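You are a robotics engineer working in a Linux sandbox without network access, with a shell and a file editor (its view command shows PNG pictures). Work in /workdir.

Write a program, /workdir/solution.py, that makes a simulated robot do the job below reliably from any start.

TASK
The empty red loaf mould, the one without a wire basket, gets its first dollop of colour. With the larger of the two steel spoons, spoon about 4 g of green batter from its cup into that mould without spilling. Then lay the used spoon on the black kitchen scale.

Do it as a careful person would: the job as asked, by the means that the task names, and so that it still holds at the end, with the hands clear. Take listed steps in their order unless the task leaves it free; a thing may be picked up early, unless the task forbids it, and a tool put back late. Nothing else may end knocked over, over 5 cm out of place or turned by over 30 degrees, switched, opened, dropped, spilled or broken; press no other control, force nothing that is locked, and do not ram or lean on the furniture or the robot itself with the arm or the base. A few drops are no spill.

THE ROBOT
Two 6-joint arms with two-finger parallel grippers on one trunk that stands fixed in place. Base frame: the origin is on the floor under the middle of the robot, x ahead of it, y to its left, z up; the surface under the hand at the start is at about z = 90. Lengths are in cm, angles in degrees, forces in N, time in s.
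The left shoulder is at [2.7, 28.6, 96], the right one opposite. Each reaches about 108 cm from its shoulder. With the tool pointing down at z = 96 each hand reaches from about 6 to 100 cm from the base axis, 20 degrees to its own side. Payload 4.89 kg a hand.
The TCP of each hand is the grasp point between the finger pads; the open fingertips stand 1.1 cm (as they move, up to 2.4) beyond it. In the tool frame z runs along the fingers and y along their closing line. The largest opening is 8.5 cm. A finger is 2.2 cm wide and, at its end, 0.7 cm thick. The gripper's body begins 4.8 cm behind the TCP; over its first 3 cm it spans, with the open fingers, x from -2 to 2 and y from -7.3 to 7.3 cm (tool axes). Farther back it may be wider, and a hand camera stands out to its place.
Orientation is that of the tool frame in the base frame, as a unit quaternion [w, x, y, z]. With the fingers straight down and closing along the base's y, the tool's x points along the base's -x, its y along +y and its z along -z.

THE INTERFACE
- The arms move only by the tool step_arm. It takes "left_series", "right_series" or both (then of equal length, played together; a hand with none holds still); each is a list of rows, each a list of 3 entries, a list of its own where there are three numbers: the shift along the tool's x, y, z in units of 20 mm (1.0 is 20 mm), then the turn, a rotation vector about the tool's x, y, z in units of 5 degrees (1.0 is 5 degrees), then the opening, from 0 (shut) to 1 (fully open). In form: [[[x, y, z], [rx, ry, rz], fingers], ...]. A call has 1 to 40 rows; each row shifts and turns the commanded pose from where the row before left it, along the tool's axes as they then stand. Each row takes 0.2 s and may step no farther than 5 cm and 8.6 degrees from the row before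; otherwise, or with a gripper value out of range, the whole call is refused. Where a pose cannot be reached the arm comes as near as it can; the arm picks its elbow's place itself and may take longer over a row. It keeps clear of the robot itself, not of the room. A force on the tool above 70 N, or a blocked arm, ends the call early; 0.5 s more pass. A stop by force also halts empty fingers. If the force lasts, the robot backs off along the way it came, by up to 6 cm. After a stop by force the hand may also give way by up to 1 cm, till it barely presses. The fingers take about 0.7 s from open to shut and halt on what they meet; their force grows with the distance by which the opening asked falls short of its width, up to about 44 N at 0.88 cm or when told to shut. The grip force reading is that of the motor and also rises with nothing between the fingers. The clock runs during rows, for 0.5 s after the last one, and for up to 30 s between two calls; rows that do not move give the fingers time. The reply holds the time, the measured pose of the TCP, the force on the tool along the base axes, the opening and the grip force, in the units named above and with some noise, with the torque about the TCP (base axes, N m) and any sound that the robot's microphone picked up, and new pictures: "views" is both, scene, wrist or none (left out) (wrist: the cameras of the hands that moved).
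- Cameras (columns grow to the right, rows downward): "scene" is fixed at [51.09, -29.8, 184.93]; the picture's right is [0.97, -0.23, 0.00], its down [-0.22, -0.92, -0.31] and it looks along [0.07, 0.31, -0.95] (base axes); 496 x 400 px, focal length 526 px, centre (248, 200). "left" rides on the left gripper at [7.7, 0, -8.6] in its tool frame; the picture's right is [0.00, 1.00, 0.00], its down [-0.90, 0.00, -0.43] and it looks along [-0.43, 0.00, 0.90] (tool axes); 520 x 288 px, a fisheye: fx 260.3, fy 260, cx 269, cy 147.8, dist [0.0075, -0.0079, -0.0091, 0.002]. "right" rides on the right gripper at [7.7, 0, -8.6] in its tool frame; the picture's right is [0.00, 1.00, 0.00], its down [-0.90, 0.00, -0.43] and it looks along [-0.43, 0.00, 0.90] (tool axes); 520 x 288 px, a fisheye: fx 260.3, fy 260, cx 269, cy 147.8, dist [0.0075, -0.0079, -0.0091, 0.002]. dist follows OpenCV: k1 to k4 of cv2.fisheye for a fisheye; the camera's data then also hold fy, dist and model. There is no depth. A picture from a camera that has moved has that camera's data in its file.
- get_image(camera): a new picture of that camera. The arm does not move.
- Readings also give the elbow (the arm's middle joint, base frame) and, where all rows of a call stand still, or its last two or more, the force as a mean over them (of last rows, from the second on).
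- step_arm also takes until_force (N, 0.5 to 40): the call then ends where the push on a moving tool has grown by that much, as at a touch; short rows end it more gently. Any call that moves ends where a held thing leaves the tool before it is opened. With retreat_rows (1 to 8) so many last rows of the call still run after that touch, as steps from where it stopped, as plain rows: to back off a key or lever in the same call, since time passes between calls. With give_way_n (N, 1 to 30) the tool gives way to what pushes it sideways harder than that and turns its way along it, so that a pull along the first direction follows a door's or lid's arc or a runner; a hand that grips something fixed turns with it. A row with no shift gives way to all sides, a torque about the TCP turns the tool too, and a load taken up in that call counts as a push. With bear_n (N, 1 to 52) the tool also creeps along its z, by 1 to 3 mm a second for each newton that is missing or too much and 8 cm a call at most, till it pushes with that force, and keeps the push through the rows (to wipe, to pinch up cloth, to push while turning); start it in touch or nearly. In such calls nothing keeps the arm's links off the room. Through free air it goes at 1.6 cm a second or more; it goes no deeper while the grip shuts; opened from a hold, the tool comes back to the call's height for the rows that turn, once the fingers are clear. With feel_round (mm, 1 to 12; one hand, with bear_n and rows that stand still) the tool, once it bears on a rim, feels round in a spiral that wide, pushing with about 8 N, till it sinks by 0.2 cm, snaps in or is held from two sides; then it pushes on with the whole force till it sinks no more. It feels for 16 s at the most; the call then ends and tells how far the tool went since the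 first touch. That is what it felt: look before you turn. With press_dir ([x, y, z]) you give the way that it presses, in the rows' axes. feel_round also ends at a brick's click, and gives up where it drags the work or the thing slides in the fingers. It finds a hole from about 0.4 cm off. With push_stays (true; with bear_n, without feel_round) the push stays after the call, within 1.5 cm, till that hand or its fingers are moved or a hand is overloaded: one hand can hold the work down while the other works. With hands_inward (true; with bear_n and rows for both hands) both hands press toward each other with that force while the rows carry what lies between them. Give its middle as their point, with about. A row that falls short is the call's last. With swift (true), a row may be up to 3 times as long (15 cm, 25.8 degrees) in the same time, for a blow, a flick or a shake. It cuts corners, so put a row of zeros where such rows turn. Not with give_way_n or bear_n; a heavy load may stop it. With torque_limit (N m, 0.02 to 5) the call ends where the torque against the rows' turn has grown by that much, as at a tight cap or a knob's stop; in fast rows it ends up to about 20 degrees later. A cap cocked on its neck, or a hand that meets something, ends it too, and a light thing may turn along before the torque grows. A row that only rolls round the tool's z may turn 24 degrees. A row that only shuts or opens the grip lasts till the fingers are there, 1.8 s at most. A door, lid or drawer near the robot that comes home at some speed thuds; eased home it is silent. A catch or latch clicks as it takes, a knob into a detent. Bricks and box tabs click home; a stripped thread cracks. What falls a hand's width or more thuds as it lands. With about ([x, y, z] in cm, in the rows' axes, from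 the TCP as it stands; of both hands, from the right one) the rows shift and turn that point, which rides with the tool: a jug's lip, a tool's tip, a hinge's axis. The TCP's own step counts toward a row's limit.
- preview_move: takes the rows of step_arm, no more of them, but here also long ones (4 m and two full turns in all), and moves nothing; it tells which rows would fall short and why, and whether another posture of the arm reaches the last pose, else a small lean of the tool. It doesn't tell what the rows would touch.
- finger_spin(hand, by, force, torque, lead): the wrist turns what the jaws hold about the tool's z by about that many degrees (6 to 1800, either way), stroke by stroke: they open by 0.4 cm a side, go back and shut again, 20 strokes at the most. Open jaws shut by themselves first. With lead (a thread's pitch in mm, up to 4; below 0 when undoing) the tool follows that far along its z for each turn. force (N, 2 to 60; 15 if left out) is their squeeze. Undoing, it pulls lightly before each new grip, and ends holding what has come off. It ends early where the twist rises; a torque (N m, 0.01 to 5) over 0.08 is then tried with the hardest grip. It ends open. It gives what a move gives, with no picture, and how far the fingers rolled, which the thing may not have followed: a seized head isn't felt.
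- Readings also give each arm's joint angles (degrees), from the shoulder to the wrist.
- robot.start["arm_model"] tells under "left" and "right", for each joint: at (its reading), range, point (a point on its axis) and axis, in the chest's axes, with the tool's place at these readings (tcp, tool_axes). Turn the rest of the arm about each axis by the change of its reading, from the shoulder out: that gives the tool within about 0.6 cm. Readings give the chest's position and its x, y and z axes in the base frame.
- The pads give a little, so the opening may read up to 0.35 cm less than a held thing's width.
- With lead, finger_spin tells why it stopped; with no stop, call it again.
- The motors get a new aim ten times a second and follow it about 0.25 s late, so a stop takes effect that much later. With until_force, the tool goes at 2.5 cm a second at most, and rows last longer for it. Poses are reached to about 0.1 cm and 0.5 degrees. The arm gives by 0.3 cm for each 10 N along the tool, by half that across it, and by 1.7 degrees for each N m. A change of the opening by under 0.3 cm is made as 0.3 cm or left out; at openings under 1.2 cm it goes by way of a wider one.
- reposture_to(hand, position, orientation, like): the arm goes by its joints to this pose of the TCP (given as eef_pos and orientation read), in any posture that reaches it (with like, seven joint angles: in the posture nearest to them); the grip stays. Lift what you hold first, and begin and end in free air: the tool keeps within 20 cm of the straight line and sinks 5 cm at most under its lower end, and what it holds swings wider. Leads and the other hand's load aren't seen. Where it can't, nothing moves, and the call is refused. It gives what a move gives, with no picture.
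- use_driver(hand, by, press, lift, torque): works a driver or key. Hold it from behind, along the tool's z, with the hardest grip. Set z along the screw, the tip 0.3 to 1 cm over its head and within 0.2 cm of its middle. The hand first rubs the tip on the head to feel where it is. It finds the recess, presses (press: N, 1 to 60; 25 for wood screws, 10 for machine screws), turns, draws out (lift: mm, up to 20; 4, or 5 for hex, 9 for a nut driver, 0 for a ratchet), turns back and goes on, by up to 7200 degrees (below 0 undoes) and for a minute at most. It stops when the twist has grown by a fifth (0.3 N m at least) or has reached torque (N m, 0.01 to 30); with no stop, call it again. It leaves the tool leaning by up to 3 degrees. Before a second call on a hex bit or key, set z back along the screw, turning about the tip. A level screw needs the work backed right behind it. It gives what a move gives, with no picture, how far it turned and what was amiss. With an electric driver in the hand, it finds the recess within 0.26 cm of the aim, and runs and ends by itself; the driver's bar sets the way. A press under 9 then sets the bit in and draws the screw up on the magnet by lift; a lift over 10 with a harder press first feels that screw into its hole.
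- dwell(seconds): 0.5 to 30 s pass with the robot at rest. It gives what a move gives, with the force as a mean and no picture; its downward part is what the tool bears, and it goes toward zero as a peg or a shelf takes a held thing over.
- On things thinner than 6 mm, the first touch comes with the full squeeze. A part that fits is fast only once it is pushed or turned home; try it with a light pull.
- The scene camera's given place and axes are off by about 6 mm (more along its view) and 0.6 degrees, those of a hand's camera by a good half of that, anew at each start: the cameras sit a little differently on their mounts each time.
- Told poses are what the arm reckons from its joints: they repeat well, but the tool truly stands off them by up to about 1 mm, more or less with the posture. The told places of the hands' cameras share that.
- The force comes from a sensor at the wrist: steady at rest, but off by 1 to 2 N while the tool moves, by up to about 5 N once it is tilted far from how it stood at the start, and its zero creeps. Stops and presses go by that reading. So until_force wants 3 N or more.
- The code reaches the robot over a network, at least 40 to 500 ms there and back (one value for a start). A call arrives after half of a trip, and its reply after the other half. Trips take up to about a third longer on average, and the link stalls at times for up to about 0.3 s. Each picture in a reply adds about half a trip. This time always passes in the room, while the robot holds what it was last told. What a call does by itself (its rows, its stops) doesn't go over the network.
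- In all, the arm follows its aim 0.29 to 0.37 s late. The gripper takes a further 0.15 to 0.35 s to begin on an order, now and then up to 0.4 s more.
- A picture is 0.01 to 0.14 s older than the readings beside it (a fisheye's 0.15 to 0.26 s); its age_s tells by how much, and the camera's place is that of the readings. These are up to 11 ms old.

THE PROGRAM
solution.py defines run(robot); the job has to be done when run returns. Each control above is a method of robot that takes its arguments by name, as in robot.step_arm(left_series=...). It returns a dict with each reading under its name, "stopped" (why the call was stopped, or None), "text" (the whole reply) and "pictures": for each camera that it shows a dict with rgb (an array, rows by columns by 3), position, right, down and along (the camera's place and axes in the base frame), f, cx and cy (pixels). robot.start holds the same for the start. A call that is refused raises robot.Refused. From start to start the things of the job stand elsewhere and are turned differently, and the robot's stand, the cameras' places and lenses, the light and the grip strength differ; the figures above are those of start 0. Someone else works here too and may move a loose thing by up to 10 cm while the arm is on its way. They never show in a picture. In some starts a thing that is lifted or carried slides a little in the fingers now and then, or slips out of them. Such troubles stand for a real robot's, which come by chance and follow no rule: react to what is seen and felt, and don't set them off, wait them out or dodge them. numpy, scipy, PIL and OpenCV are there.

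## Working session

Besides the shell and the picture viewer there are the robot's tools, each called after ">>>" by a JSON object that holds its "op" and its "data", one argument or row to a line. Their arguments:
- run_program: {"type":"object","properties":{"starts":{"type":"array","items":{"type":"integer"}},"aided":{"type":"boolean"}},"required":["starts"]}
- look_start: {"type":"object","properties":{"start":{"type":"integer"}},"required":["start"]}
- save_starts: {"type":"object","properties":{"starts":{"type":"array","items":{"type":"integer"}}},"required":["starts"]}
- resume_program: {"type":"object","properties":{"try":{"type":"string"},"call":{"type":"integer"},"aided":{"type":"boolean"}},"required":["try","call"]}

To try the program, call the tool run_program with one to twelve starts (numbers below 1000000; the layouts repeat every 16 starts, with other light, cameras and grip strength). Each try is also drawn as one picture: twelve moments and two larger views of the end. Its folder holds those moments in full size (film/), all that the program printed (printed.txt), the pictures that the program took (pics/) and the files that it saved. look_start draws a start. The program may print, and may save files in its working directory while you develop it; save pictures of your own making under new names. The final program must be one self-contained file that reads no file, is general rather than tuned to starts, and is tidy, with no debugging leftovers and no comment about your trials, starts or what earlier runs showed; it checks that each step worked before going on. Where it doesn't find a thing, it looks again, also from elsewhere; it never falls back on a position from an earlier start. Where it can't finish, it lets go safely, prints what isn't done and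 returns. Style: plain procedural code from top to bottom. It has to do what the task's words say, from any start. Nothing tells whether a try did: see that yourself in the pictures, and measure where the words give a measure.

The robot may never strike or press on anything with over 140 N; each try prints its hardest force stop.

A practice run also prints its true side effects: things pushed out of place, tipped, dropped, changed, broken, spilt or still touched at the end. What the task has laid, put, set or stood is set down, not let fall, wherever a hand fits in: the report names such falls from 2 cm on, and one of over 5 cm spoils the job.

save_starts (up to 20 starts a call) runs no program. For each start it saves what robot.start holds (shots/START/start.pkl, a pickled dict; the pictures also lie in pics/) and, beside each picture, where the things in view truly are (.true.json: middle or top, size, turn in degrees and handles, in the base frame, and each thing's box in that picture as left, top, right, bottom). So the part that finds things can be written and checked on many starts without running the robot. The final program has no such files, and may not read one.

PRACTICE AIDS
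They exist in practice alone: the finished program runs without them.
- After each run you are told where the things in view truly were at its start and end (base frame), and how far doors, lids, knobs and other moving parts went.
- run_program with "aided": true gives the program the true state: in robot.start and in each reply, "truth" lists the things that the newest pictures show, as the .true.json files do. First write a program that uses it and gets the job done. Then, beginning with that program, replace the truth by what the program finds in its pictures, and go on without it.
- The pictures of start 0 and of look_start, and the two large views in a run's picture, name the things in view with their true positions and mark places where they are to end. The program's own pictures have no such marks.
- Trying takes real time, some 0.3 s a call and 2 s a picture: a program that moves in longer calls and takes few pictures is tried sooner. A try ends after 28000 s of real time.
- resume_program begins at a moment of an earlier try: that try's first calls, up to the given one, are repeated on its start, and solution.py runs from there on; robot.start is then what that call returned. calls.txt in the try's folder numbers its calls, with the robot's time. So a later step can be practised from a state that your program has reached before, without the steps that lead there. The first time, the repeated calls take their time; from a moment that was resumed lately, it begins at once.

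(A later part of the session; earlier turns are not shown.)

```bash
cd /workdir; grep spoon runs/015_start47/log.txt | cut -c1-120; cat dev/v_dump.py | head -30; ls runs/015_start47/*.pkl | tr '\n' ' '
```

```text
find scene large spoon [66.42 34.45 37.18] 0.37 next 0.18 
find hand large spoon [65.41 34.66 38.25] 0.18 next 0.15 err [-0.09 -0.04] -1.7 tilt 0
find hand large spoon [ 77.07 -23.79 349.83] 0.08 next 0.08 err [ 11.57 -58.49] -50.2 tilt 0
find hand large spoon [ 54.33  10.87 285.9 ] 0.12 next 0.11 err [-11.17 -23.83] -114.1 tilt 0
find hand large spoon [65.81 34.93 40.31] 0.41 next 0.16 err [0.31 0.23] 0.3 tilt 0
find hand large spoon [65.56 34.72 38.13] 0.19 next 0.10 err [0.06 0.02] -1.9 tilt 0
find hand large spoon [ 57.54   1.19 280.34] 0.08 next 0.06 err [ -7.96 -33.51] -119.7 tilt 0
find hand large spoon [ 72.88 -22.73 185.22] 0.09 next 0.06 err [  7.38 -57.43] 145.2 tilt 0
find scene large spoon [66.45 34.47 37.5 ] 0.35 next 0.17 
find hand large spoon [65.44 34.72 38.18] 0.19 next 0.14 err [-0.06  0.02] -1.8 tilt 0
find hand large spoon [ 57.79 -39.   278.51] 0.08 next 0.08 err [ -7.71 -73.7 ] -121.5 tilt 0
find hand large spoon [ 56.71 -21.3  264.8 ] 0.20 next 0.12 err [ -8.79 -56.  ] -135.2 tilt 0
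find hand large spoon [ 55.   -23.09 281.32] 0.11 next 0.11 err [-10.5  -57.79] -118.7 tilt 0
find hand large spoon [ 56.42  75.59 264.05] 0.29 next 0.11 err [-9.08 40.89] -135.9 tilt 0
find hand large spoon [55.2  68.91 99.1 ] 0.16 next 0.14 err [-10.3   34.21] 59.1 tilt 0
find hand large spoon [56.18 84.06 99.38] 0.13 next 0.13 err [-9.32 49.36] 59.4 tilt 0
find hand large spoon [ 77.03  39.99 186.82] 0.12 next 0.12 err [11.53  5.29] 146.8 tilt 0
find hand large spoon [ 93.76  18.03 286.85] 0.06 next 0.05 err [ 28.26 -16.67] -113.1 tilt 0
find hand large spoon [ 71.56 -22.21 359.08] 0.11 next 0.08 err [  6.06 -56.91] -40.9 tilt 0
import sys, pickle
sys.path.insert(0,'dev'); import geo
exec(open('/tmp/base.py').read())
np.set_printoptions(precision=2, suppress=True, linewidth=200)
TH={'spoon':(SPOON,'spoon',0),'batter':(CUP,'cup of green batter',0),'mould':(MOULD,'empty loaf mould',0),'scale':(SCALE,'kitchen scale',90)}
out=[]
for f in sys.argv[1:]:
    rig=pickle.load(open(f,'rb')); v=hand_view(rig)
    th,n,a=TH.get(f.split('_')[-1][:-4],TH['spoon'])
    t=next(t for t in rig['now']['truth'] if t['name']==n)
    pl,sc=refine(v,th,[*t['centre'][:2],t['yaw']+a]); P=standing(pl)[None]
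    print(f,'%.2f'%sc,[edge_score(v,e,P).round(2) for e in th['edges']],[(k,area_share(v,k,p,P).round(2)) for k,p in th['areas']])
    im=np.clip(v['rgb'],0,255); im[v['valid']==0]=im[v['valid']==0]*[1,1,.6]+[0,0,70]; im=cv2.resize(np.clip(im,0,255).astype(np.uint8),None,fx=1.5,fy=1.5)
    for e in th['edges']:
        for u,w in zip(*project(v,carried(P[0],e[0][::2]))): cv2.circle(im,(int(u*1.5+.5),int(w*1.5+.5)),0,(255,0,0),1)
    cv2.putText(im,f[9:],(3,15),0,.5,(255,255,0)); out.append(im)
geo.save('v/a.png',np.vstack([np.hstack(out[i:i+2]) for i in range(0,len(out),2)]))
runs/015_start47/d01_find_scale.pkl runs/015_start47/d02_find_mould.pkl runs/015_start47/d03_find_batter.pkl runs/015_start47/d04_find_spoon.pkl runs/015_start47/d05_find_spoon.pkl runs/015_start47/d06_find_spoon.pkl runs/015_start47/d07_find_spoon.pkl runs/015_start47/d08_find_spoon.pkl runs/015_start47/d09_find_spoon.pkl runs/015_start47/d10_find_spoon.pkl runs/015_start47/d11_find_spoon.pkl runs/015_start47/d12_find_spoon.pkl runs/015_start47/d13_find_spoon.pkl runs/015_start47/d14_find_spoon.pkl runs/015_start47/d15_find_spoon.pkl runs/015_start47/d16_find_spoon.pkl runs/015_start47/d17_find_spoon.pkl runs/015_start47/d18_find_spoon.pkl runs/015_start47/d19_find_spoon.pkl runs/015_start47/d20_find_spoon.pkl 
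```

```bash
cd /workdir; ls; ls dev; ls runs | tail -20; wc -l dev/p1_see.py dev/p2_move.py dev/p3_job.py; cat dev/build.sh
```

```text
dev
old
pics
runs
shots
solution.py
start0
v
build.sh
crop.py
dbg.py
e1.py
e2.py
e3.py
e4.py
e5.py
e6.py
e7.py
fake.py
geo.py
k1.py
lib.py
mont.py
mosaic.py
p1_see.py
p2_move.py
p3_job.py
see.py
t_fing.py
t_hold.py
t_load0.py
t_plan.py
t_scene.py
t_tmpl.py
t_tune.py
truths.py
v_dump.py
v_false.py
v_sp.py
x1.py
x2.py
x3.py
012_start16
012_start18
012_start21
012_start24
012_start27
012_start29
013_start24
014_start25
015_start18
015_start24
015_start29
015_start32
015_start33
015_start36
015_start38
015_start39
015_start42
015_start44
015_start47
015_start5
  256 dev/p1_see.py
  285 dev/p2_move.py
  289 dev/p3_job.py
  830 total
#!/bin/bash
# usage: build.sh [extra files]
cd /workdir; cat dev/p1_see.py dev/p2_move.py dev/p3_job.py "$@" > solution.py; python3 -c "import ast;ast.parse(open('solution.py').read())"
```

```bash
cd /workdir; cat dev/p1_see.py
```

```text
"""Spoons about 4 g of green batter into the empty loaf mould, then lays the spoon on the kitchen scale.

The left hand does the work. Lengths are in cm and angles in degrees. A pose is a 4 x 4 matrix; a place is
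(x, y, yaw) on the counter. `rig` holds the robot, its newest reading and what is known about the things.
"""
from itertools import islice

import cv2
import numpy as np
from scipy import fft
from scipy.spatial.transform import Rotation

WANTED_GRAMS = 4.0
COUNTER = 90.0
WORK_AREA = np.array([75.0, 15.0]), (30, 60)  # its middle and half its size
SWEEPS = [[(70, 45), (70, 15), (72, -18)], [(68, 65), (88, 55), (88, 25), (88, -8)]]
RIGHT_HAND_REST = np.array([36.0, -58.0, 120.0])
LIFT = 13.0  # a height that clears cup and mould
AJAR = 0.35  # the opening for going round the spoon's handle
GRIP_AT = -2.6  # where the handle is gripped, from the middle of the spoon
BOWL = np.array([6.45, 0.0, 1.6])  # the middle of the bowl's rim, in the spoon's axes

# The hand in the tool's axes: its camera, balls (x, y, z, radius) that enclose it, and the hulls of a finger.
CAMERA_AT = np.array([7.7, 0.0, -8.6])
FINGER_BALLS = np.array([[0, 1.9, 1.3, 1.3], [0, 3.3, -2.2, 1.9], [0, 4.8, -5.0, 1.4], [0, 5.6, -7.1, 1.4]])
HAND_BALLS = np.vstack([FINGER_BALLS, FINGER_BALLS * [1, -1, 1, 1],
                        [0, 0, -10, 4.3], [7.7, 0, -9.5, 3.5], [0, 0, -17, 4.5], [0, 0, -24, 6]])
FINGER_HULLS = [np.array([[x, y, z] for x in (-1.1, 1.1) for y, z in ((1.5, 2.3), (2.3, 2.3), (2.8, 1), (2.9, -3), (1.5, -3))]),
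                np.array([[x, y, z] for x in (-2.0, 1.6) for y, z in ((1.4, -2), (4.3, -1.9), (6.5, -7), (0, -7), (0, -4.8))])]


class Setback(Exception):
    """A step went wrong in a way that another look and another go can mend."""


class Unfinished(Exception):
    """The job cannot be finished."""


# ---------------------------------------------------------------- geometry

def frame(position=(0, 0, 0), yaw=0.0, pitch=0.0, roll=0.0):
    """A pose, or a stack of them; positive pitch dips the x axis."""
    angles = np.stack(np.broadcast_arrays(yaw, pitch, roll), -1)
    pose = np.zeros(np.broadcast_shapes(np.shape(position)[:-1], angles.shape[:-1]) + (4, 4))
    pose[..., :3, :3] = Rotation.from_euler("ZYX", angles, degrees=True).as_matrix()
    pose[..., :3, 3], pose[..., 3, 3] = position, 1
    return pose


def standing(place, floor=COUNTER):
    """The pose of a thing that stands at a place, or a stack of them."""
    place = np.asarray(place, float)
    return frame(place * [1, 1, 0] + [0, 0, floor], place[..., 2])


def carried(pose, points):
    """Points given in a pose's own axes, in the base frame."""
    return points @ pose[..., :3, :3].swapaxes(-1, -2) + pose[..., None, :3, 3]


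def outline(corners, spacing):
    """Evenly spaced points along a polyline, and a second set a little farther along it."""
    corners = np.asarray(corners, float)
    steps = np.diff(corners, axis=0)
    ends = np.r_[0, np.cumsum(np.linalg.norm(steps, axis=1))]
    at = np.arange(spacing / 2, ends[-1], spacing)
    piece = np.searchsorted(ends, at) - 1
    tangents = steps[piece] / np.diff(ends)[piece, None]
    points = corners[piece] + tangents * (at - ends[piece])[:, None]
    return np.stack([points, points + 0.1 * tangents])


def both_sides(corners, spacing):
    half = outline(corners, spacing)
    return np.concatenate([half, half * [1, -1, 1]], axis=1)


def half_oval(length, width, z, x=0.0, taper=0.0):
    angle = np.linspace(0, np.pi, 25)
    return np.column_stack([x + length / 2 * np.cos(angle), width / 2 * np.sin(angle) * (1 - taper * np.cos(angle)), np.full(25, z)])


def box_edges(length, width, z, corner):
    a, b = length / 2, width / 2
    ends = [outline([[x, corner - b, z], [x, b - corner, z]], 0.4) for x in (-a, a)]
    return [both_sides([[corner - a, b, z], [a - corner, b, z]], 0.6), np.concatenate(ends, axis=1)]


def patch(length, width, z, counts=(13, 5)):
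    xs, ys = np.meshgrid(np.linspace(-0.5, 0.5, counts[0]) * length, np.linspace(-0.5, 0.5, counts[1]) * width)
    return np.column_stack([xs.ravel(), ys.ravel(), np.full(xs.size, z)])


# ---------------------------------------------------------------- what the things look like
# Each has its edges, in parts that must all match, and areas that must show a certain kind of surface.

SPOON_BOWL = both_sides(half_oval(5.9, 3.8, 1.6, x=6.47, taper=0.14)[:-2], 0.25)
SPOON_HANDLE = both_sides([[-9.4, 0, 0.3], [-9.3, 0.35, 0.3], [-8.9, 0.56, 0.25], [-6.5, 0.57, 0.2], [-5, 0.52, 0.4],
                           [-3, 0.44, 0.75], [0, 0.3, 1.35], [2, 0.24, 1.7], [3, 0.27, 1.65]], 0.3)
SPOON_INSIDE = both_sides(half_oval(4.8, 2.9, 1.5, x=6.47), 0.3)[0]
SPOON_HALO = both_sides([[-11, 0, 0], [-10.5, 1.8, 0], [2, 1.8, 0], [4.5, 3.4, 0], [9, 3.2, 0], [11.2, 1.2, 0], [11.2, 0, 0]], 0.6)[0]

SPOON = dict(name="large spoon", top=1.2, yaws=range(0, 360, 4), least=0.22, edges=[SPOON_BOWL, SPOON_HANDLE],
             areas=[("steel", patch(17, 0.4, 1.2)), ("glinting", SPOON_INSIDE), ("counter", SPOON_HALO),
                    ("counter", SPOON_HALO[np.abs(SPOON_HALO[:, 0]) > 9.5])])
CUP = dict(name="cup of green batter", top=10.0, yaws=[0], least=0.3, edges=[both_sides(half_oval(8.64, 8.64, 10.0), 0.3)],
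           areas=[("batter", patch(5, 5, 7.5))])
MOULD = dict(name="empty mould", top=9.5, yaws=range(0, 180, 2), least=0.45, edges=box_edges(30.8, 10.4, 9.5, 0.2),
             areas=[("red", patch(28, 8, 9.5))])
SCALE = dict(name="kitchen scale", top=1.8, yaws=range(0, 180, 2), least=0.3, edges=box_edges(22, 17, 1.6, 2.0),
             areas=[("black", patch(19, 14, 1.8))])
SPOON_ON_PAN = dict(SPOON, least=0.25, areas=[SPOON["areas"][0], ("black", SPOON_HALO[np.abs(SPOON_HALO[:, 0]) < 7])])

OPEN_PADS = np.concatenate([both_sides([[1.1, 4.97, 1], [1.1, 4.26, 1], [-1.1, 4.26, 1], [-1.1, 4.26, -2.6]], 0.15),
                            both_sides([[1.1, 4.44, 1], [1.1, 4.44, -2.6], [1.1, 4.97, -2.6], [1.1, 4.97, 1]], 0.15)], axis=1)


# ---------------------------------------------------------------- seeing

def ramp(value, zero, one):
    return np.clip((value - zero) / (one - zero), 0, 1)


def project(view, points):
    x, y, z = np.moveaxis((points - view["position"]) @ view["axes"], -1, 0)
    if "dist" in view:
        radius = np.hypot(x, y) + 1e-9
        angle = np.arctan2(radius, z)
        gain = angle * np.polyval([*view["dist"][::-1], 1], angle ** 2) / radius
    else:
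        gain = 1 / np.maximum(z, 1e-3)
    return view["cx"] + view["f"] * gain * x, view["cy"] + view.get("fy", view["f"]) * gain * y


def sample(image, u, v):
    flat = [np.asarray(c, np.float32).reshape(-1, np.shape(c)[-1]) for c in (u, v)]
    return cv2.remap(np.asarray(image, np.float32), *flat, cv2.INTER_LINEAR).reshape(np.shape(u) + image.shape[2:])


def edge_field(rgb, valid, faintest=3):
    """Per pixel the cosine and sine of twice the edge's direction, fading where the contrast is only grain."""
    smooth = cv2.GaussianBlur(np.sqrt(rgb + 4), (0, 0), 0.8)
    gx, gy = cv2.Sobel(smooth, cv2.CV_32F, 1, 0), cv2.Sobel(smooth, cv2.CV_32F, 0, 1)
    xx, yy, xy = (gx * gx).sum(-1), (gy * gy).sum(-1), (gx * gy).sum(-1)
    grain = faintest * np.median((xx + yy)[valid]) if valid.any() else 1.0
    return (np.dstack([yy - xx, -2 * xy]) * (valid / (xx + yy + grain + 1e-3))[..., None]).astype(np.float32)


def make_view(picture, hidden=None):
    """A picture with its colours balanced on the grey counter, its edges, and maps of the kinds of surface."""
    rgb = picture["rgb"].astype(np.float32)
    v, u = np.indices(rgb.shape[:2])
    valid = (np.minimum(u, u[:, ::-1]) > 1) & (np.minimum(v, v[::-1]) > 1)
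    if "dist" in picture:
        valid &= np.hypot(u - picture["cx"], v - picture["cy"]) < 272
    if hidden is not None:
        valid &= ~hidden
    greys = rgb[valid & (rgb.min(-1) > 0.65 * rgb.max(-1)) & (rgb.min(-1) > 45) & (rgb.max(-1) < 240)]
    if len(greys) > 500:
        rgb = rgb * np.float32(128 / np.median(greys, axis=0))
    field = edge_field(rgb, valid)
    r, g, b = np.moveaxis(rgb, -1, 0)
    green = ramp((g - np.maximum(r, b)) / (g + 12), 0.12, 0.27)
    red = ramp((r - g) / (r + 6), 0.15, 0.3) * (b > 0.8 * g - 3)
    grey = ramp(np.ptp(rgb, axis=-1) / (rgb.max(-1) + 20), 0.33, 0.2)
    black = ramp(rgb.max(-1), 96, 64) * (1 - red)
    plain = ramp(cv2.GaussianBlur(np.linalg.norm(field, axis=-1), (0, 0), 1.5), 0.7, 0.45)
    steel = np.maximum(grey, green)
    glinting = steel * ramp(cv2.GaussianBlur(np.linalg.norm(edge_field(rgb, valid, 30), axis=-1), (0, 0), 1.5), 0.08, 0.3)
    batter = cv2.dilate(green, np.ones((15, 15))) * np.maximum(green, ramp(g, 130, 170))
    kinds = dict(green=green, batter=batter, red=red, black=black, steel=steel, glinting=glinting, counter=plain * grey * ramp(g, 45, 70))
    return dict(picture, axes=np.column_stack([picture["right"], picture["down"], picture["along"]]), rgb=rgb, field=field,
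                valid=valid.astype(np.float32), kinds={name: np.float32(kind * valid) for name, kind in kinds.items()})


def edge_match(view, edges, poses):
    """For each pose and each point of `edges`, how well the picture has an edge along it, and whether it is in sight."""
    (u, v), (u2, v2) = (project(view, carried(poses, points)) for points in edges)
    angle = 2 * np.arctan2(v2 - v, u2 - u)
    field = sample(view["field"], u, v)
    return field[..., 0] * np.cos(angle) + field[..., 1] * np.sin(angle), sample(view["valid"], u, v)


def edge_score(view, edges, poses):
    """The mean match of the edges in sight."""
    match, seen = edge_match(view, edges, poses)
    return match.mean(-1) / np.maximum(seen.mean(-1), 0.3)


def outline_score(view, parts, poses):
    """High only where every quarter of every part matches; what is out of sight counts as middling."""
    quarters = []
    for part in parts:
        match, seen = edge_match(view, part, poses)
        quarters += [piece.mean(-1) for piece in np.array_split(match + 0.3 * (1 - seen), 4, axis=-1)]
    return np.exp(np.log(np.maximum(quarters, 0.04)).mean(0))


def area_share(view, kind, points, poses):
    u, v = project(view, carried(poses, points))
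    return sample(view["kinds"][kind], u, v).mean(-1) / np.maximum(sample(view["valid"], u, v).mean(-1), 0.3)


def climb(score, start, spread, count=250):
    """The best-scoring parameters near `start` and their score, by ever narrower random search."""
    random = np.random.default_rng(0)
    best, spread = np.array(start, float), np.array(spread, float)
    for _ in range(7):
        tries = np.vstack([best, best + spread * random.normal(size=(count, len(best)))])
        scores = score(tries)
        order = np.argsort(-scores)
        best, spread = tries[order[0]], 0.35 * spread + 0.5 * tries[order[:count // 15]].std(0)
    return best, scores[order[0]]


def refine(view, thing, guess, floor=COUNTER):
    """The place near `guess` where a thing matches the view best, and how well."""
    def score(places):
        poses = standing(places, floor)
        shares = [area_share(view, kind, points, poses) for kind, points in thing["areas"]]
        return outline_score(view, thing["edges"], poses) * np.prod(shares, axis=0)

    return climb(score, guess, [0.35, 0.35, 1.5 * (len(thing["yaws"]) > 1)])


def find(view, thing, centre, reach, floor=COUNTER):
    """The three best matches of a thing within `reach` (x, y) of `centre`, as (place, score), best first."""
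    cell, size = 0.25, max(np.abs(part[0, :, :2]).max() for part in thing["edges"]) + 3
    xs, ys = (c + np.arange(-r - size, r + size, cell) for c, r in zip(centre, reach))
    grid = np.dstack([*np.meshgrid(xs, ys), np.full((len(ys), len(xs)), floor + thing["top"])])
    u, v = project(view, grid)
    valid = cv2.erode(sample(view["valid"], u, v), np.ones((5, 5))) > 0.99
    shape = [fft.next_fast_len(n) for n in valid.shape]
    edges = fft.fft2(edge_field(sample(view["rgb"], u, v), valid).view(np.complex64)[..., 0], shape)
    kinds = {kind: fft.fft2(np.where(valid, sample(view["kinds"][kind], u, v), 0.5), shape) for kind, _ in thing["areas"]}

    def correlate(spectrum, points, weights):
        stencil = np.zeros(shape, np.complex64)
        np.add.at(stencil, tuple(np.round(points[:, 1::-1].T / cell).astype(int)), weights / len(points))
        return np.maximum(fft.ifft2(spectrum * np.conj(fft.fft2(stencil))).real[:len(ys), :len(xs)], 0.01)

    best, best_yaw = np.zeros(valid.shape), np.zeros(valid.shape)
    for yaw in thing["yaws"]:
        turn = frame(yaw=yaw)
        parts = [correlate(edges, p, ((q - p) @ [10, 10j, 0]) ** 2) for p, q in (carried(turn, part) for part in thing["edges"])]
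        shares = [correlate(kinds[kind], carried(turn, points), 1.0) for kind, points in thing["areas"]]
        score = np.prod(parts, axis=0) ** (1 / len(parts)) * np.prod(shares, axis=0)
        best, best_yaw = np.maximum(best, score), np.where(score > best, yaw, best_yaw)
    best[(np.abs(grid[..., :2] - centre[:2]) > reach).any(-1)] = 0
    found = []
    for _ in range(3):
        peak = np.unravel_index(best.argmax(), best.shape)
        found.append(refine(view, thing, [*grid[peak][:2], best_yaw[peak]], floor))
        best[np.linalg.norm(grid - grid[peak], axis=-1) < 3] = 0
    return sorted(found, key=lambda match: -match[1])
```

```bash
cd /workdir; cat dev/p2_move.py
```

```text
# ---------------------------------------------------------------- the arm

def grasp(along, lean, flipped=False):
    """The tool's pose in the spoon's axes, with the fingertips round the handle and just off the counter."""
    tips = (along, 0, 0.2 + 1.1 * np.sin(np.radians(abs(lean))))
    return frame(tips, 180 * flipped, -lean, 180) @ frame((0, 0, -2.4))


SLANTED = grasp(GRIP_AT, 40)
FROM_ABOVE = [grasp(along, lean, flipped) for lean in (0, 20, -20) for along in (0.3, GRIP_AT) for flipped in (False, True)]


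def raised(pose, height):
    return frame((0, 0, height)) @ pose


def tool_pose(reading, side="left"):
    pose = frame(reading[side + "_eef_pos"])
    pose[:3, :3] = Rotation.from_quat(np.roll(reading[side + "_orientation"], -1)).as_matrix()
    return pose


def arm_model(start):
    """The left arm's six moving joints, in the base frame."""
    model, moving = start["arm_model"]["left"], [0, 1, 3, 4, 5, 6]
    chest = frame(start["chest position"])
    chest[:3, :3] = np.transpose(start["chest axes"])
    tool = frame(model["tcp"])
    tool[:3, :3] = np.transpose(model["tool_axes"])
    axes = np.array(model["axis"])[moving] @ chest[:3, :3].T
    return dict(moving=moving, at=np.array(model["at"])[moving], range=np.array(model["range"])[moving], tool=chest @ tool,
                points=carried(chest, np.array(model["point"])[moving]), axes=axes / np.linalg.norm(axes, axis=1)[:, None])


def forward(arm, joints):
    """The tool's pose at these joint angles, and a point and the axis of each joint."""
    turns = Rotation.from_rotvec(arm["axes"] * (joints - arm["at"])[:, None], degrees=True).as_matrix()
    pose, points, axes = np.eye(4), [], []
    for point, axis, turn in zip(arm["points"], arm["axes"], turns):
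        points.append(pose[:3, :3] @ point + pose[:3, 3])
        axes.append(pose[:3, :3] @ axis)
        pose[:3, 3] += pose[:3, :3] @ (point - turn @ point)
        pose[:3, :3] = pose[:3, :3] @ turn
    return pose @ arm["tool"], np.array(points), np.array(axes)


def joints_for(arm, target):
    """Joint angles that reach a pose well inside their ranges and with the elbow bent, or None."""
    joints = arm["at"].copy()
    for _ in range(30):
        tool, points, axes = forward(arm, joints)
        miss = np.r_[target[:3, 3] - tool[:3, 3], 20 * Rotation.from_matrix(target[:3, :3] @ tool[:3, :3].T).as_rotvec()]
        if np.abs(miss).max() < 0.05:
            joints[5] = (joints[5] + 180) % 360 - 180
            inside = (arm["range"][:, 0] + 5 < joints) & (joints < arm["range"][:, 1] - 5)
            return joints if inside.all() and joints[2] > 14 and 12 < joints[4] < 168 else None
        jacobian = np.vstack([np.cross(axes, tool[:3, 3] - points).T, 20 * axes.T])
        change = np.degrees(np.linalg.solve(jacobian.T @ jacobian + 0.2 * np.eye(6), jacobian.T @ miss))
        joints += change * min(1, 25 / np.abs(change[:5]).max())
    return None


def distances_beside(rig, points):
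    """For the cup and for the mould, how far each point lies from it as seen from above."""
    distances = []
    for thing, half, rounding in ((CUP, (0, 0), 4.4), (MOULD, (15.4, 5.2), 0)):
        local = carried(np.linalg.inv(standing(rig["places"].get(thing["name"], (0, 0, 0)))), points)
        distances.append(np.linalg.norm(np.maximum(np.abs(local[..., :2]) - half, 0), axis=-1) - rounding)
    return np.maximum(distances, 0)


def clearance(rig, target):
    """The least gap of the wrist to the counter, and of hand and wrist to cup and mould; far below zero if out of reach."""
    joints = joints_for(rig["arm"], target)
    if joints is None:
        return -100.0
    wrist = np.linspace(*forward(rig["arm"], joints)[1][3:5], 3)
    centres = np.vstack([carried(target, HAND_BALLS[:, :3]), wrist])
    radii, heights = np.r_[HAND_BALLS[:, 3], [7.5] * 3], centres[:, 2] - COUNTER
    gaps = np.hypot(distances_beside(rig, centres), np.maximum(heights - CUP["top"], 0)) - radii
    return min(gaps.min(), (heights - radii)[-3:].min())


def rows_through(pose, targets, fingers, stride):
    rows = []
    for target in targets:
        shift = target[:3, 3] - pose[:3, 3]
        turn = Rotation.from_matrix(pose[:3, :3].T @ target[:3, :3]).as_rotvec(degrees=True)
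        count = int(max(np.linalg.norm(shift) / stride, np.linalg.norm(turn) / 7.5)) + 1
        for i in range(count):
            axes = pose[:3, :3] @ Rotation.from_rotvec(turn * i / count, degrees=True).as_matrix()
            rows.append([(shift @ axes / count / 2).tolist(), (turn / count / 5).tolist(), fingers])
        pose = target
    return rows


def move(rig, targets, stride=4.0, rest=0, look=False, until_force=None):
    """Moves the left tool through poses and rests for some rows. Tells whether it ended at a touch."""
    rows = rows_through(tool_pose(rig["now"]), targets, rig["fingers"], stride)
    rows += [[[0, 0, 0], [0, 0, 0], rig["fingers"]]] * (rest + 2 * look)
    for first in range(0, len(rows), 40):
        options = {"until_force": until_force} if until_force else {}
        if look and first + 40 >= len(rows):
            options["views"] = "wrist"
        rig["now"] = rig["robot"].step_arm(left_series=rows[first:first + 40], **options)
        stopped = rig["now"]["stopped"]
        if rig["hold"] is not None:
            if stopped:
                rig["now"] = rig["robot"].dwell(seconds=0.5)
            if rig["now"]["left_opening"] < 0.15:
                rig["hold"] = None
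                raise Setback("the spoon has slipped out of the fingers")
        if stopped and until_force:
            return True
        if stopped:
            raise Setback(f"a move was stopped ({stopped})")
    if targets and np.linalg.norm(tool_pose(rig["now"])[:3, 3] - targets[-1][:3, 3]) > 1.5:
        raise Setback("the hand fell short of its aim")
    return False


def travel(rig, target, look=False):
    """Goes to a pose, rising over cup and mould, and the long way round where the wrist's stop lies between."""
    arm, here = rig["arm"], tool_pose(rig["now"])
    start, end = np.array(rig["now"]["left_joint angles"])[arm["moving"]], joints_for(arm, target)
    if end is None:
        raise Setback("a pose is out of reach")
    count = int(max(np.abs(end - start).max() / 6, np.linalg.norm(target[:3, 3] - here[:3, 3]) / 3)) + 1
    shares = np.linspace(0, 1, count + 1)[:, None]
    path = frame(here[:3, 3] + shares * (target[:3, 3] - here[:3, 3]))
    if abs(end[5] - start[5]) > 70:
        path[:, :3, :3] = [forward(arm, joints)[0][:3, :3] for joints in start + shares * (end - start)]
        path[0], path[-1] = here, target
    else:
        turn = Rotation.from_matrix(target[:3, :3] @ here[:3, :3].T).as_rotvec()
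        path[:, :3, :3] = Rotation.from_rotvec(shares * turn).as_matrix() @ here[:3, :3]
    low = np.array([[0, 0, 2.4]])
    if rig["hold"] is not None:
        low = np.vstack([low, carried(rig["hold"], patch(18.9, 2, 0))])
    points = carried(path, low)
    berth = 25 if target[2, 3] > COUNTER + CUP["top"] else 15
    needed = COUNTER + np.clip(berth - distances_beside(rig, points).min(0), 2.5, 11.5)
    lifts = np.maximum(needed - points[..., 2], 0).max(-1)
    lifts = np.max(lifts - 1.5 * np.abs(shares - shares.T) * count, axis=1)
    path = [raised(pose, lift) for pose, lift in zip(path, lifts)]
    move(rig, path[int(lifts[0] < 0.3):] + [target] * int(lifts[-1] > 0), look=look)


def set_fingers(rig, opening):
    rig["fingers"] = opening
    move(rig, [], rest=4)
    return rig["now"]["left_opening"]


# ---------------------------------------------------------------- finding the things

def measure_camera_shift(start):
    """How far the hand camera sits off its given place, in the tool's axes, from where it shows the open finger pads."""
    view, tool = make_view(start["pictures"]["left"]), tool_pose(start)
    shift, score = climb(lambda shifts: edge_score(view, OPEN_PADS, tool @ frame(-shifts)), (0, 0, 0), [0.35] * 3, count=600)
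    return shift if score > 0.5 else np.zeros(3)


def hand_view(rig, hide_spoon=True):
    """The hand camera's newest picture, with the fingers and a held spoon masked."""
    if "left" not in (rig["now"].get("pictures") or {}):
        move(rig, [], look=True)
    picture, tool = dict(rig["now"]["pictures"]["left"]), tool_pose(rig["now"])
    picture["position"] = picture["position"] + tool[:3, :3] @ rig["camera_shift"]
    picture["axes"] = np.column_stack([picture["right"], picture["down"], picture["along"]])
    inward = np.array([0, (3.0 - rig["now"]["left_opening"]) / 2, 0])
    shapes = [carried(tool, (part - inward) * [1, side, 1]) for part in FINGER_HULLS for side in (-1, 1)]
    if hide_spoon and rig["hold"] is not None:
        shapes += [carried(tool @ rig["hold"], part[0][part[0, :, 0] > GRIP_AT]) for part in SPOON["edges"]]
    hidden = np.zeros(picture["rgb"].shape[:2], np.uint8)
    for shape in shapes:
        cv2.fillConvexPoly(hidden, cv2.convexHull(np.column_stack(project(picture, shape)).astype(np.int32)), 1)
    return make_view(picture, cv2.dilate(hidden, np.ones((9, 9))) > 0)


def scene_view(rig):
    return make_view(rig["robot"].get_image(camera="scene")["pictures"]["scene"])


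def working_yaw(rig, spot):
    """A heading for the hand over a spot: away from the shoulder, and well short of the wrist's stop."""
    x, y = spot[:2] - rig["arm"]["points"][0, :2]
    return np.degrees(np.arctan2(y, x)) - 25


def viewpoint(rig, thing, spot):
    """The tool pose, with a held spoon level, from which the camera sees a spot clear of fingers and spoon."""
    tool = frame(yaw=working_yaw(rig, spot)) @ (SLANTED if rig["hold"] is None else np.linalg.inv(rig["hold"]))
    sight = (-0.23, 0, 0.97) if rig["hold"] is None else (-0.22, 0.33 if spot[0] < WORK_AREA[0][0] else -0.33, 0.92)
    tool[:3, 3] = [*spot[:2], COUNTER + thing["top"]] - tool[:3, :3] @ (CAMERA_AT + 36 * np.array(sight))
    return tool


def spots_to_search(rig, thing):
    """Where the thing was last seen, then where the scene camera shows its like, then all along the counter."""
    if thing["name"] in rig["places"]:
        yield rig["places"][thing["name"]]
    for sweep in SWEEPS:
        for place, score in find(scene_view(rig), thing, *WORK_AREA):
            if score > 0.5 * thing["least"] and np.linalg.norm(place[:2] - rig["arm"]["points"][0, :2]) < 106:
                yield place
        yield from np.array(sweep, float)


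def locate(rig, thing):
    """Finds a thing with the hand camera and notes its place."""
    for spot in spots_to_search(rig, thing):
        for _ in range(3):
            pose = viewpoint(rig, thing, spot)
            if joints_for(rig["arm"], pose) is None:
                break
            travel(rig, pose, look=True)
            place, score = find(hand_view(rig), thing, spot, (16, 16))[0]
            if score < 0.7 * thing["least"]:
                break
            if np.linalg.norm(place[:2] - spot[:2]) < 4:
                if score < thing["least"]:
                    break
                rig["places"][thing["name"]] = place
                return place
            spot = place
    raise Unfinished(f"the {thing['name']} was not found")


def still_there(rig, thing):
    """Checks from close by that a thing is where it was seen, and notes its place more exactly."""
    view, seen = hand_view(rig), rig["places"][thing["name"]]
    edges, spread = np.concatenate(thing["edges"], axis=1), np.array([0.3, 0.3, 1.2 * (len(thing["yaws"]) > 1)])

    def score(places):
        return edge_score(view, edges, standing(places)) - 0.02 * np.linalg.norm((places - seen) * [1, 1, 0.3], axis=1) ** 2

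    place, match = climb(score, seen, spread)
    if match > 0.35:
        rig["places"][thing["name"]] = place
    return match > 0.35


def measure_hold(rig):
    """Notes how the spoon now sits in the fingers: it may have slid, dipped or rolled about the grip."""
    view, tool, pivot = hand_view(rig, hide_spoon=False), tool_pose(rig["now"]), frame((GRIP_AT, 0, 0.8))
    parts, likely = [SPOON_BOWL, SPOON_HANDLE[:, SPOON_HANDLE[0, :, 0] > GRIP_AT + 1.5]], np.array([0.7, 0.1, 0.25, 1.0, 7.0, 10.0])

    def holds(slips):
        return np.linalg.inv(SLANTED) @ pivot @ frame(slips[..., :3], *slips[..., 3:].T) @ np.linalg.inv(pivot)

    def score(slips):
        return outline_score(view, parts, tool @ holds(slips)) - 0.015 * np.log1p((slips / likely) ** 2).sum(-1)

    slip, match = max((climb(score, rig["slip"] * keep + [0, 0, 0, 0, dip, 0], likely * 0.7, count=600)
                       for keep, dip in ((1, 0), (0, 0), (1, 10), (1, 25))), key=lambda fit: fit[1])
    if match > 0.3:
        rig["slip"], rig["hold"] = slip, holds(slip)
    return match > 0.3


def measure_load(rig):
    """The grams of batter on the level spoon, from the size of the blob: a light green oval in its own dark reflection."""
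    view, spoon = hand_view(rig, hide_spoon=False), tool_pose(rig["now"]) @ rig["hold"]
    angles = np.linspace(0, 2 * np.pi, 48, endpoint=False)
    light = cv2.GaussianBlur(np.log(view["rgb"].sum(-1) + 20), (0, 0), 0.7)
    (u0, u1, _), (v0, _, v1) = project(view, carried(spoon, np.array([[7.8, 0, 1.6], [7.8, -1, 1.6], [8.8, 0, 1.6]])))
    per_cm = abs(u1 - u0)

    def score(ovals):
        u, v, across, along = (ovals[:, [i]] for i in range(4))

        def ring(image, share, beyond):
            return sample(image, u + (share * across + beyond) * np.cos(angles), v + (share * along + beyond) * np.sin(angles))

        step = np.tanh((ring(light, 1, -1.2) - ring(light, 1, 1.2)) / 0.15) * ring(view["valid"], 1, 1.2)
        green = np.mean([ring(view["kinds"]["green"], share, beyond) for share, beyond in ((0.4, 0), (0.8, 0), (1, 2))], axis=(0, 2))
        shapely = (np.abs(np.log(np.abs(along / across) + 1e-6)) < 0.3) & (across > 0.5 * per_cm) & (np.hypot(u - u0, v - v0) < 1.8 * per_cm)
        return step.mean(-1) * green * shapely[:, 0]

    oval, match = max((climb(score, (u0, v1 + (radius - 0.6) * per_cm, radius * per_cm, radius * per_cm), (3, 4, 1.5, 1.5))
                       for radius in (0.7, 1.0, 1.3, 1.6)), key=lambda fit: fit[1])
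    return 0.0 if match < 0.45 else 0.85 * (2 * oval[2] / per_cm) * (2 * oval[3] / per_cm)
```

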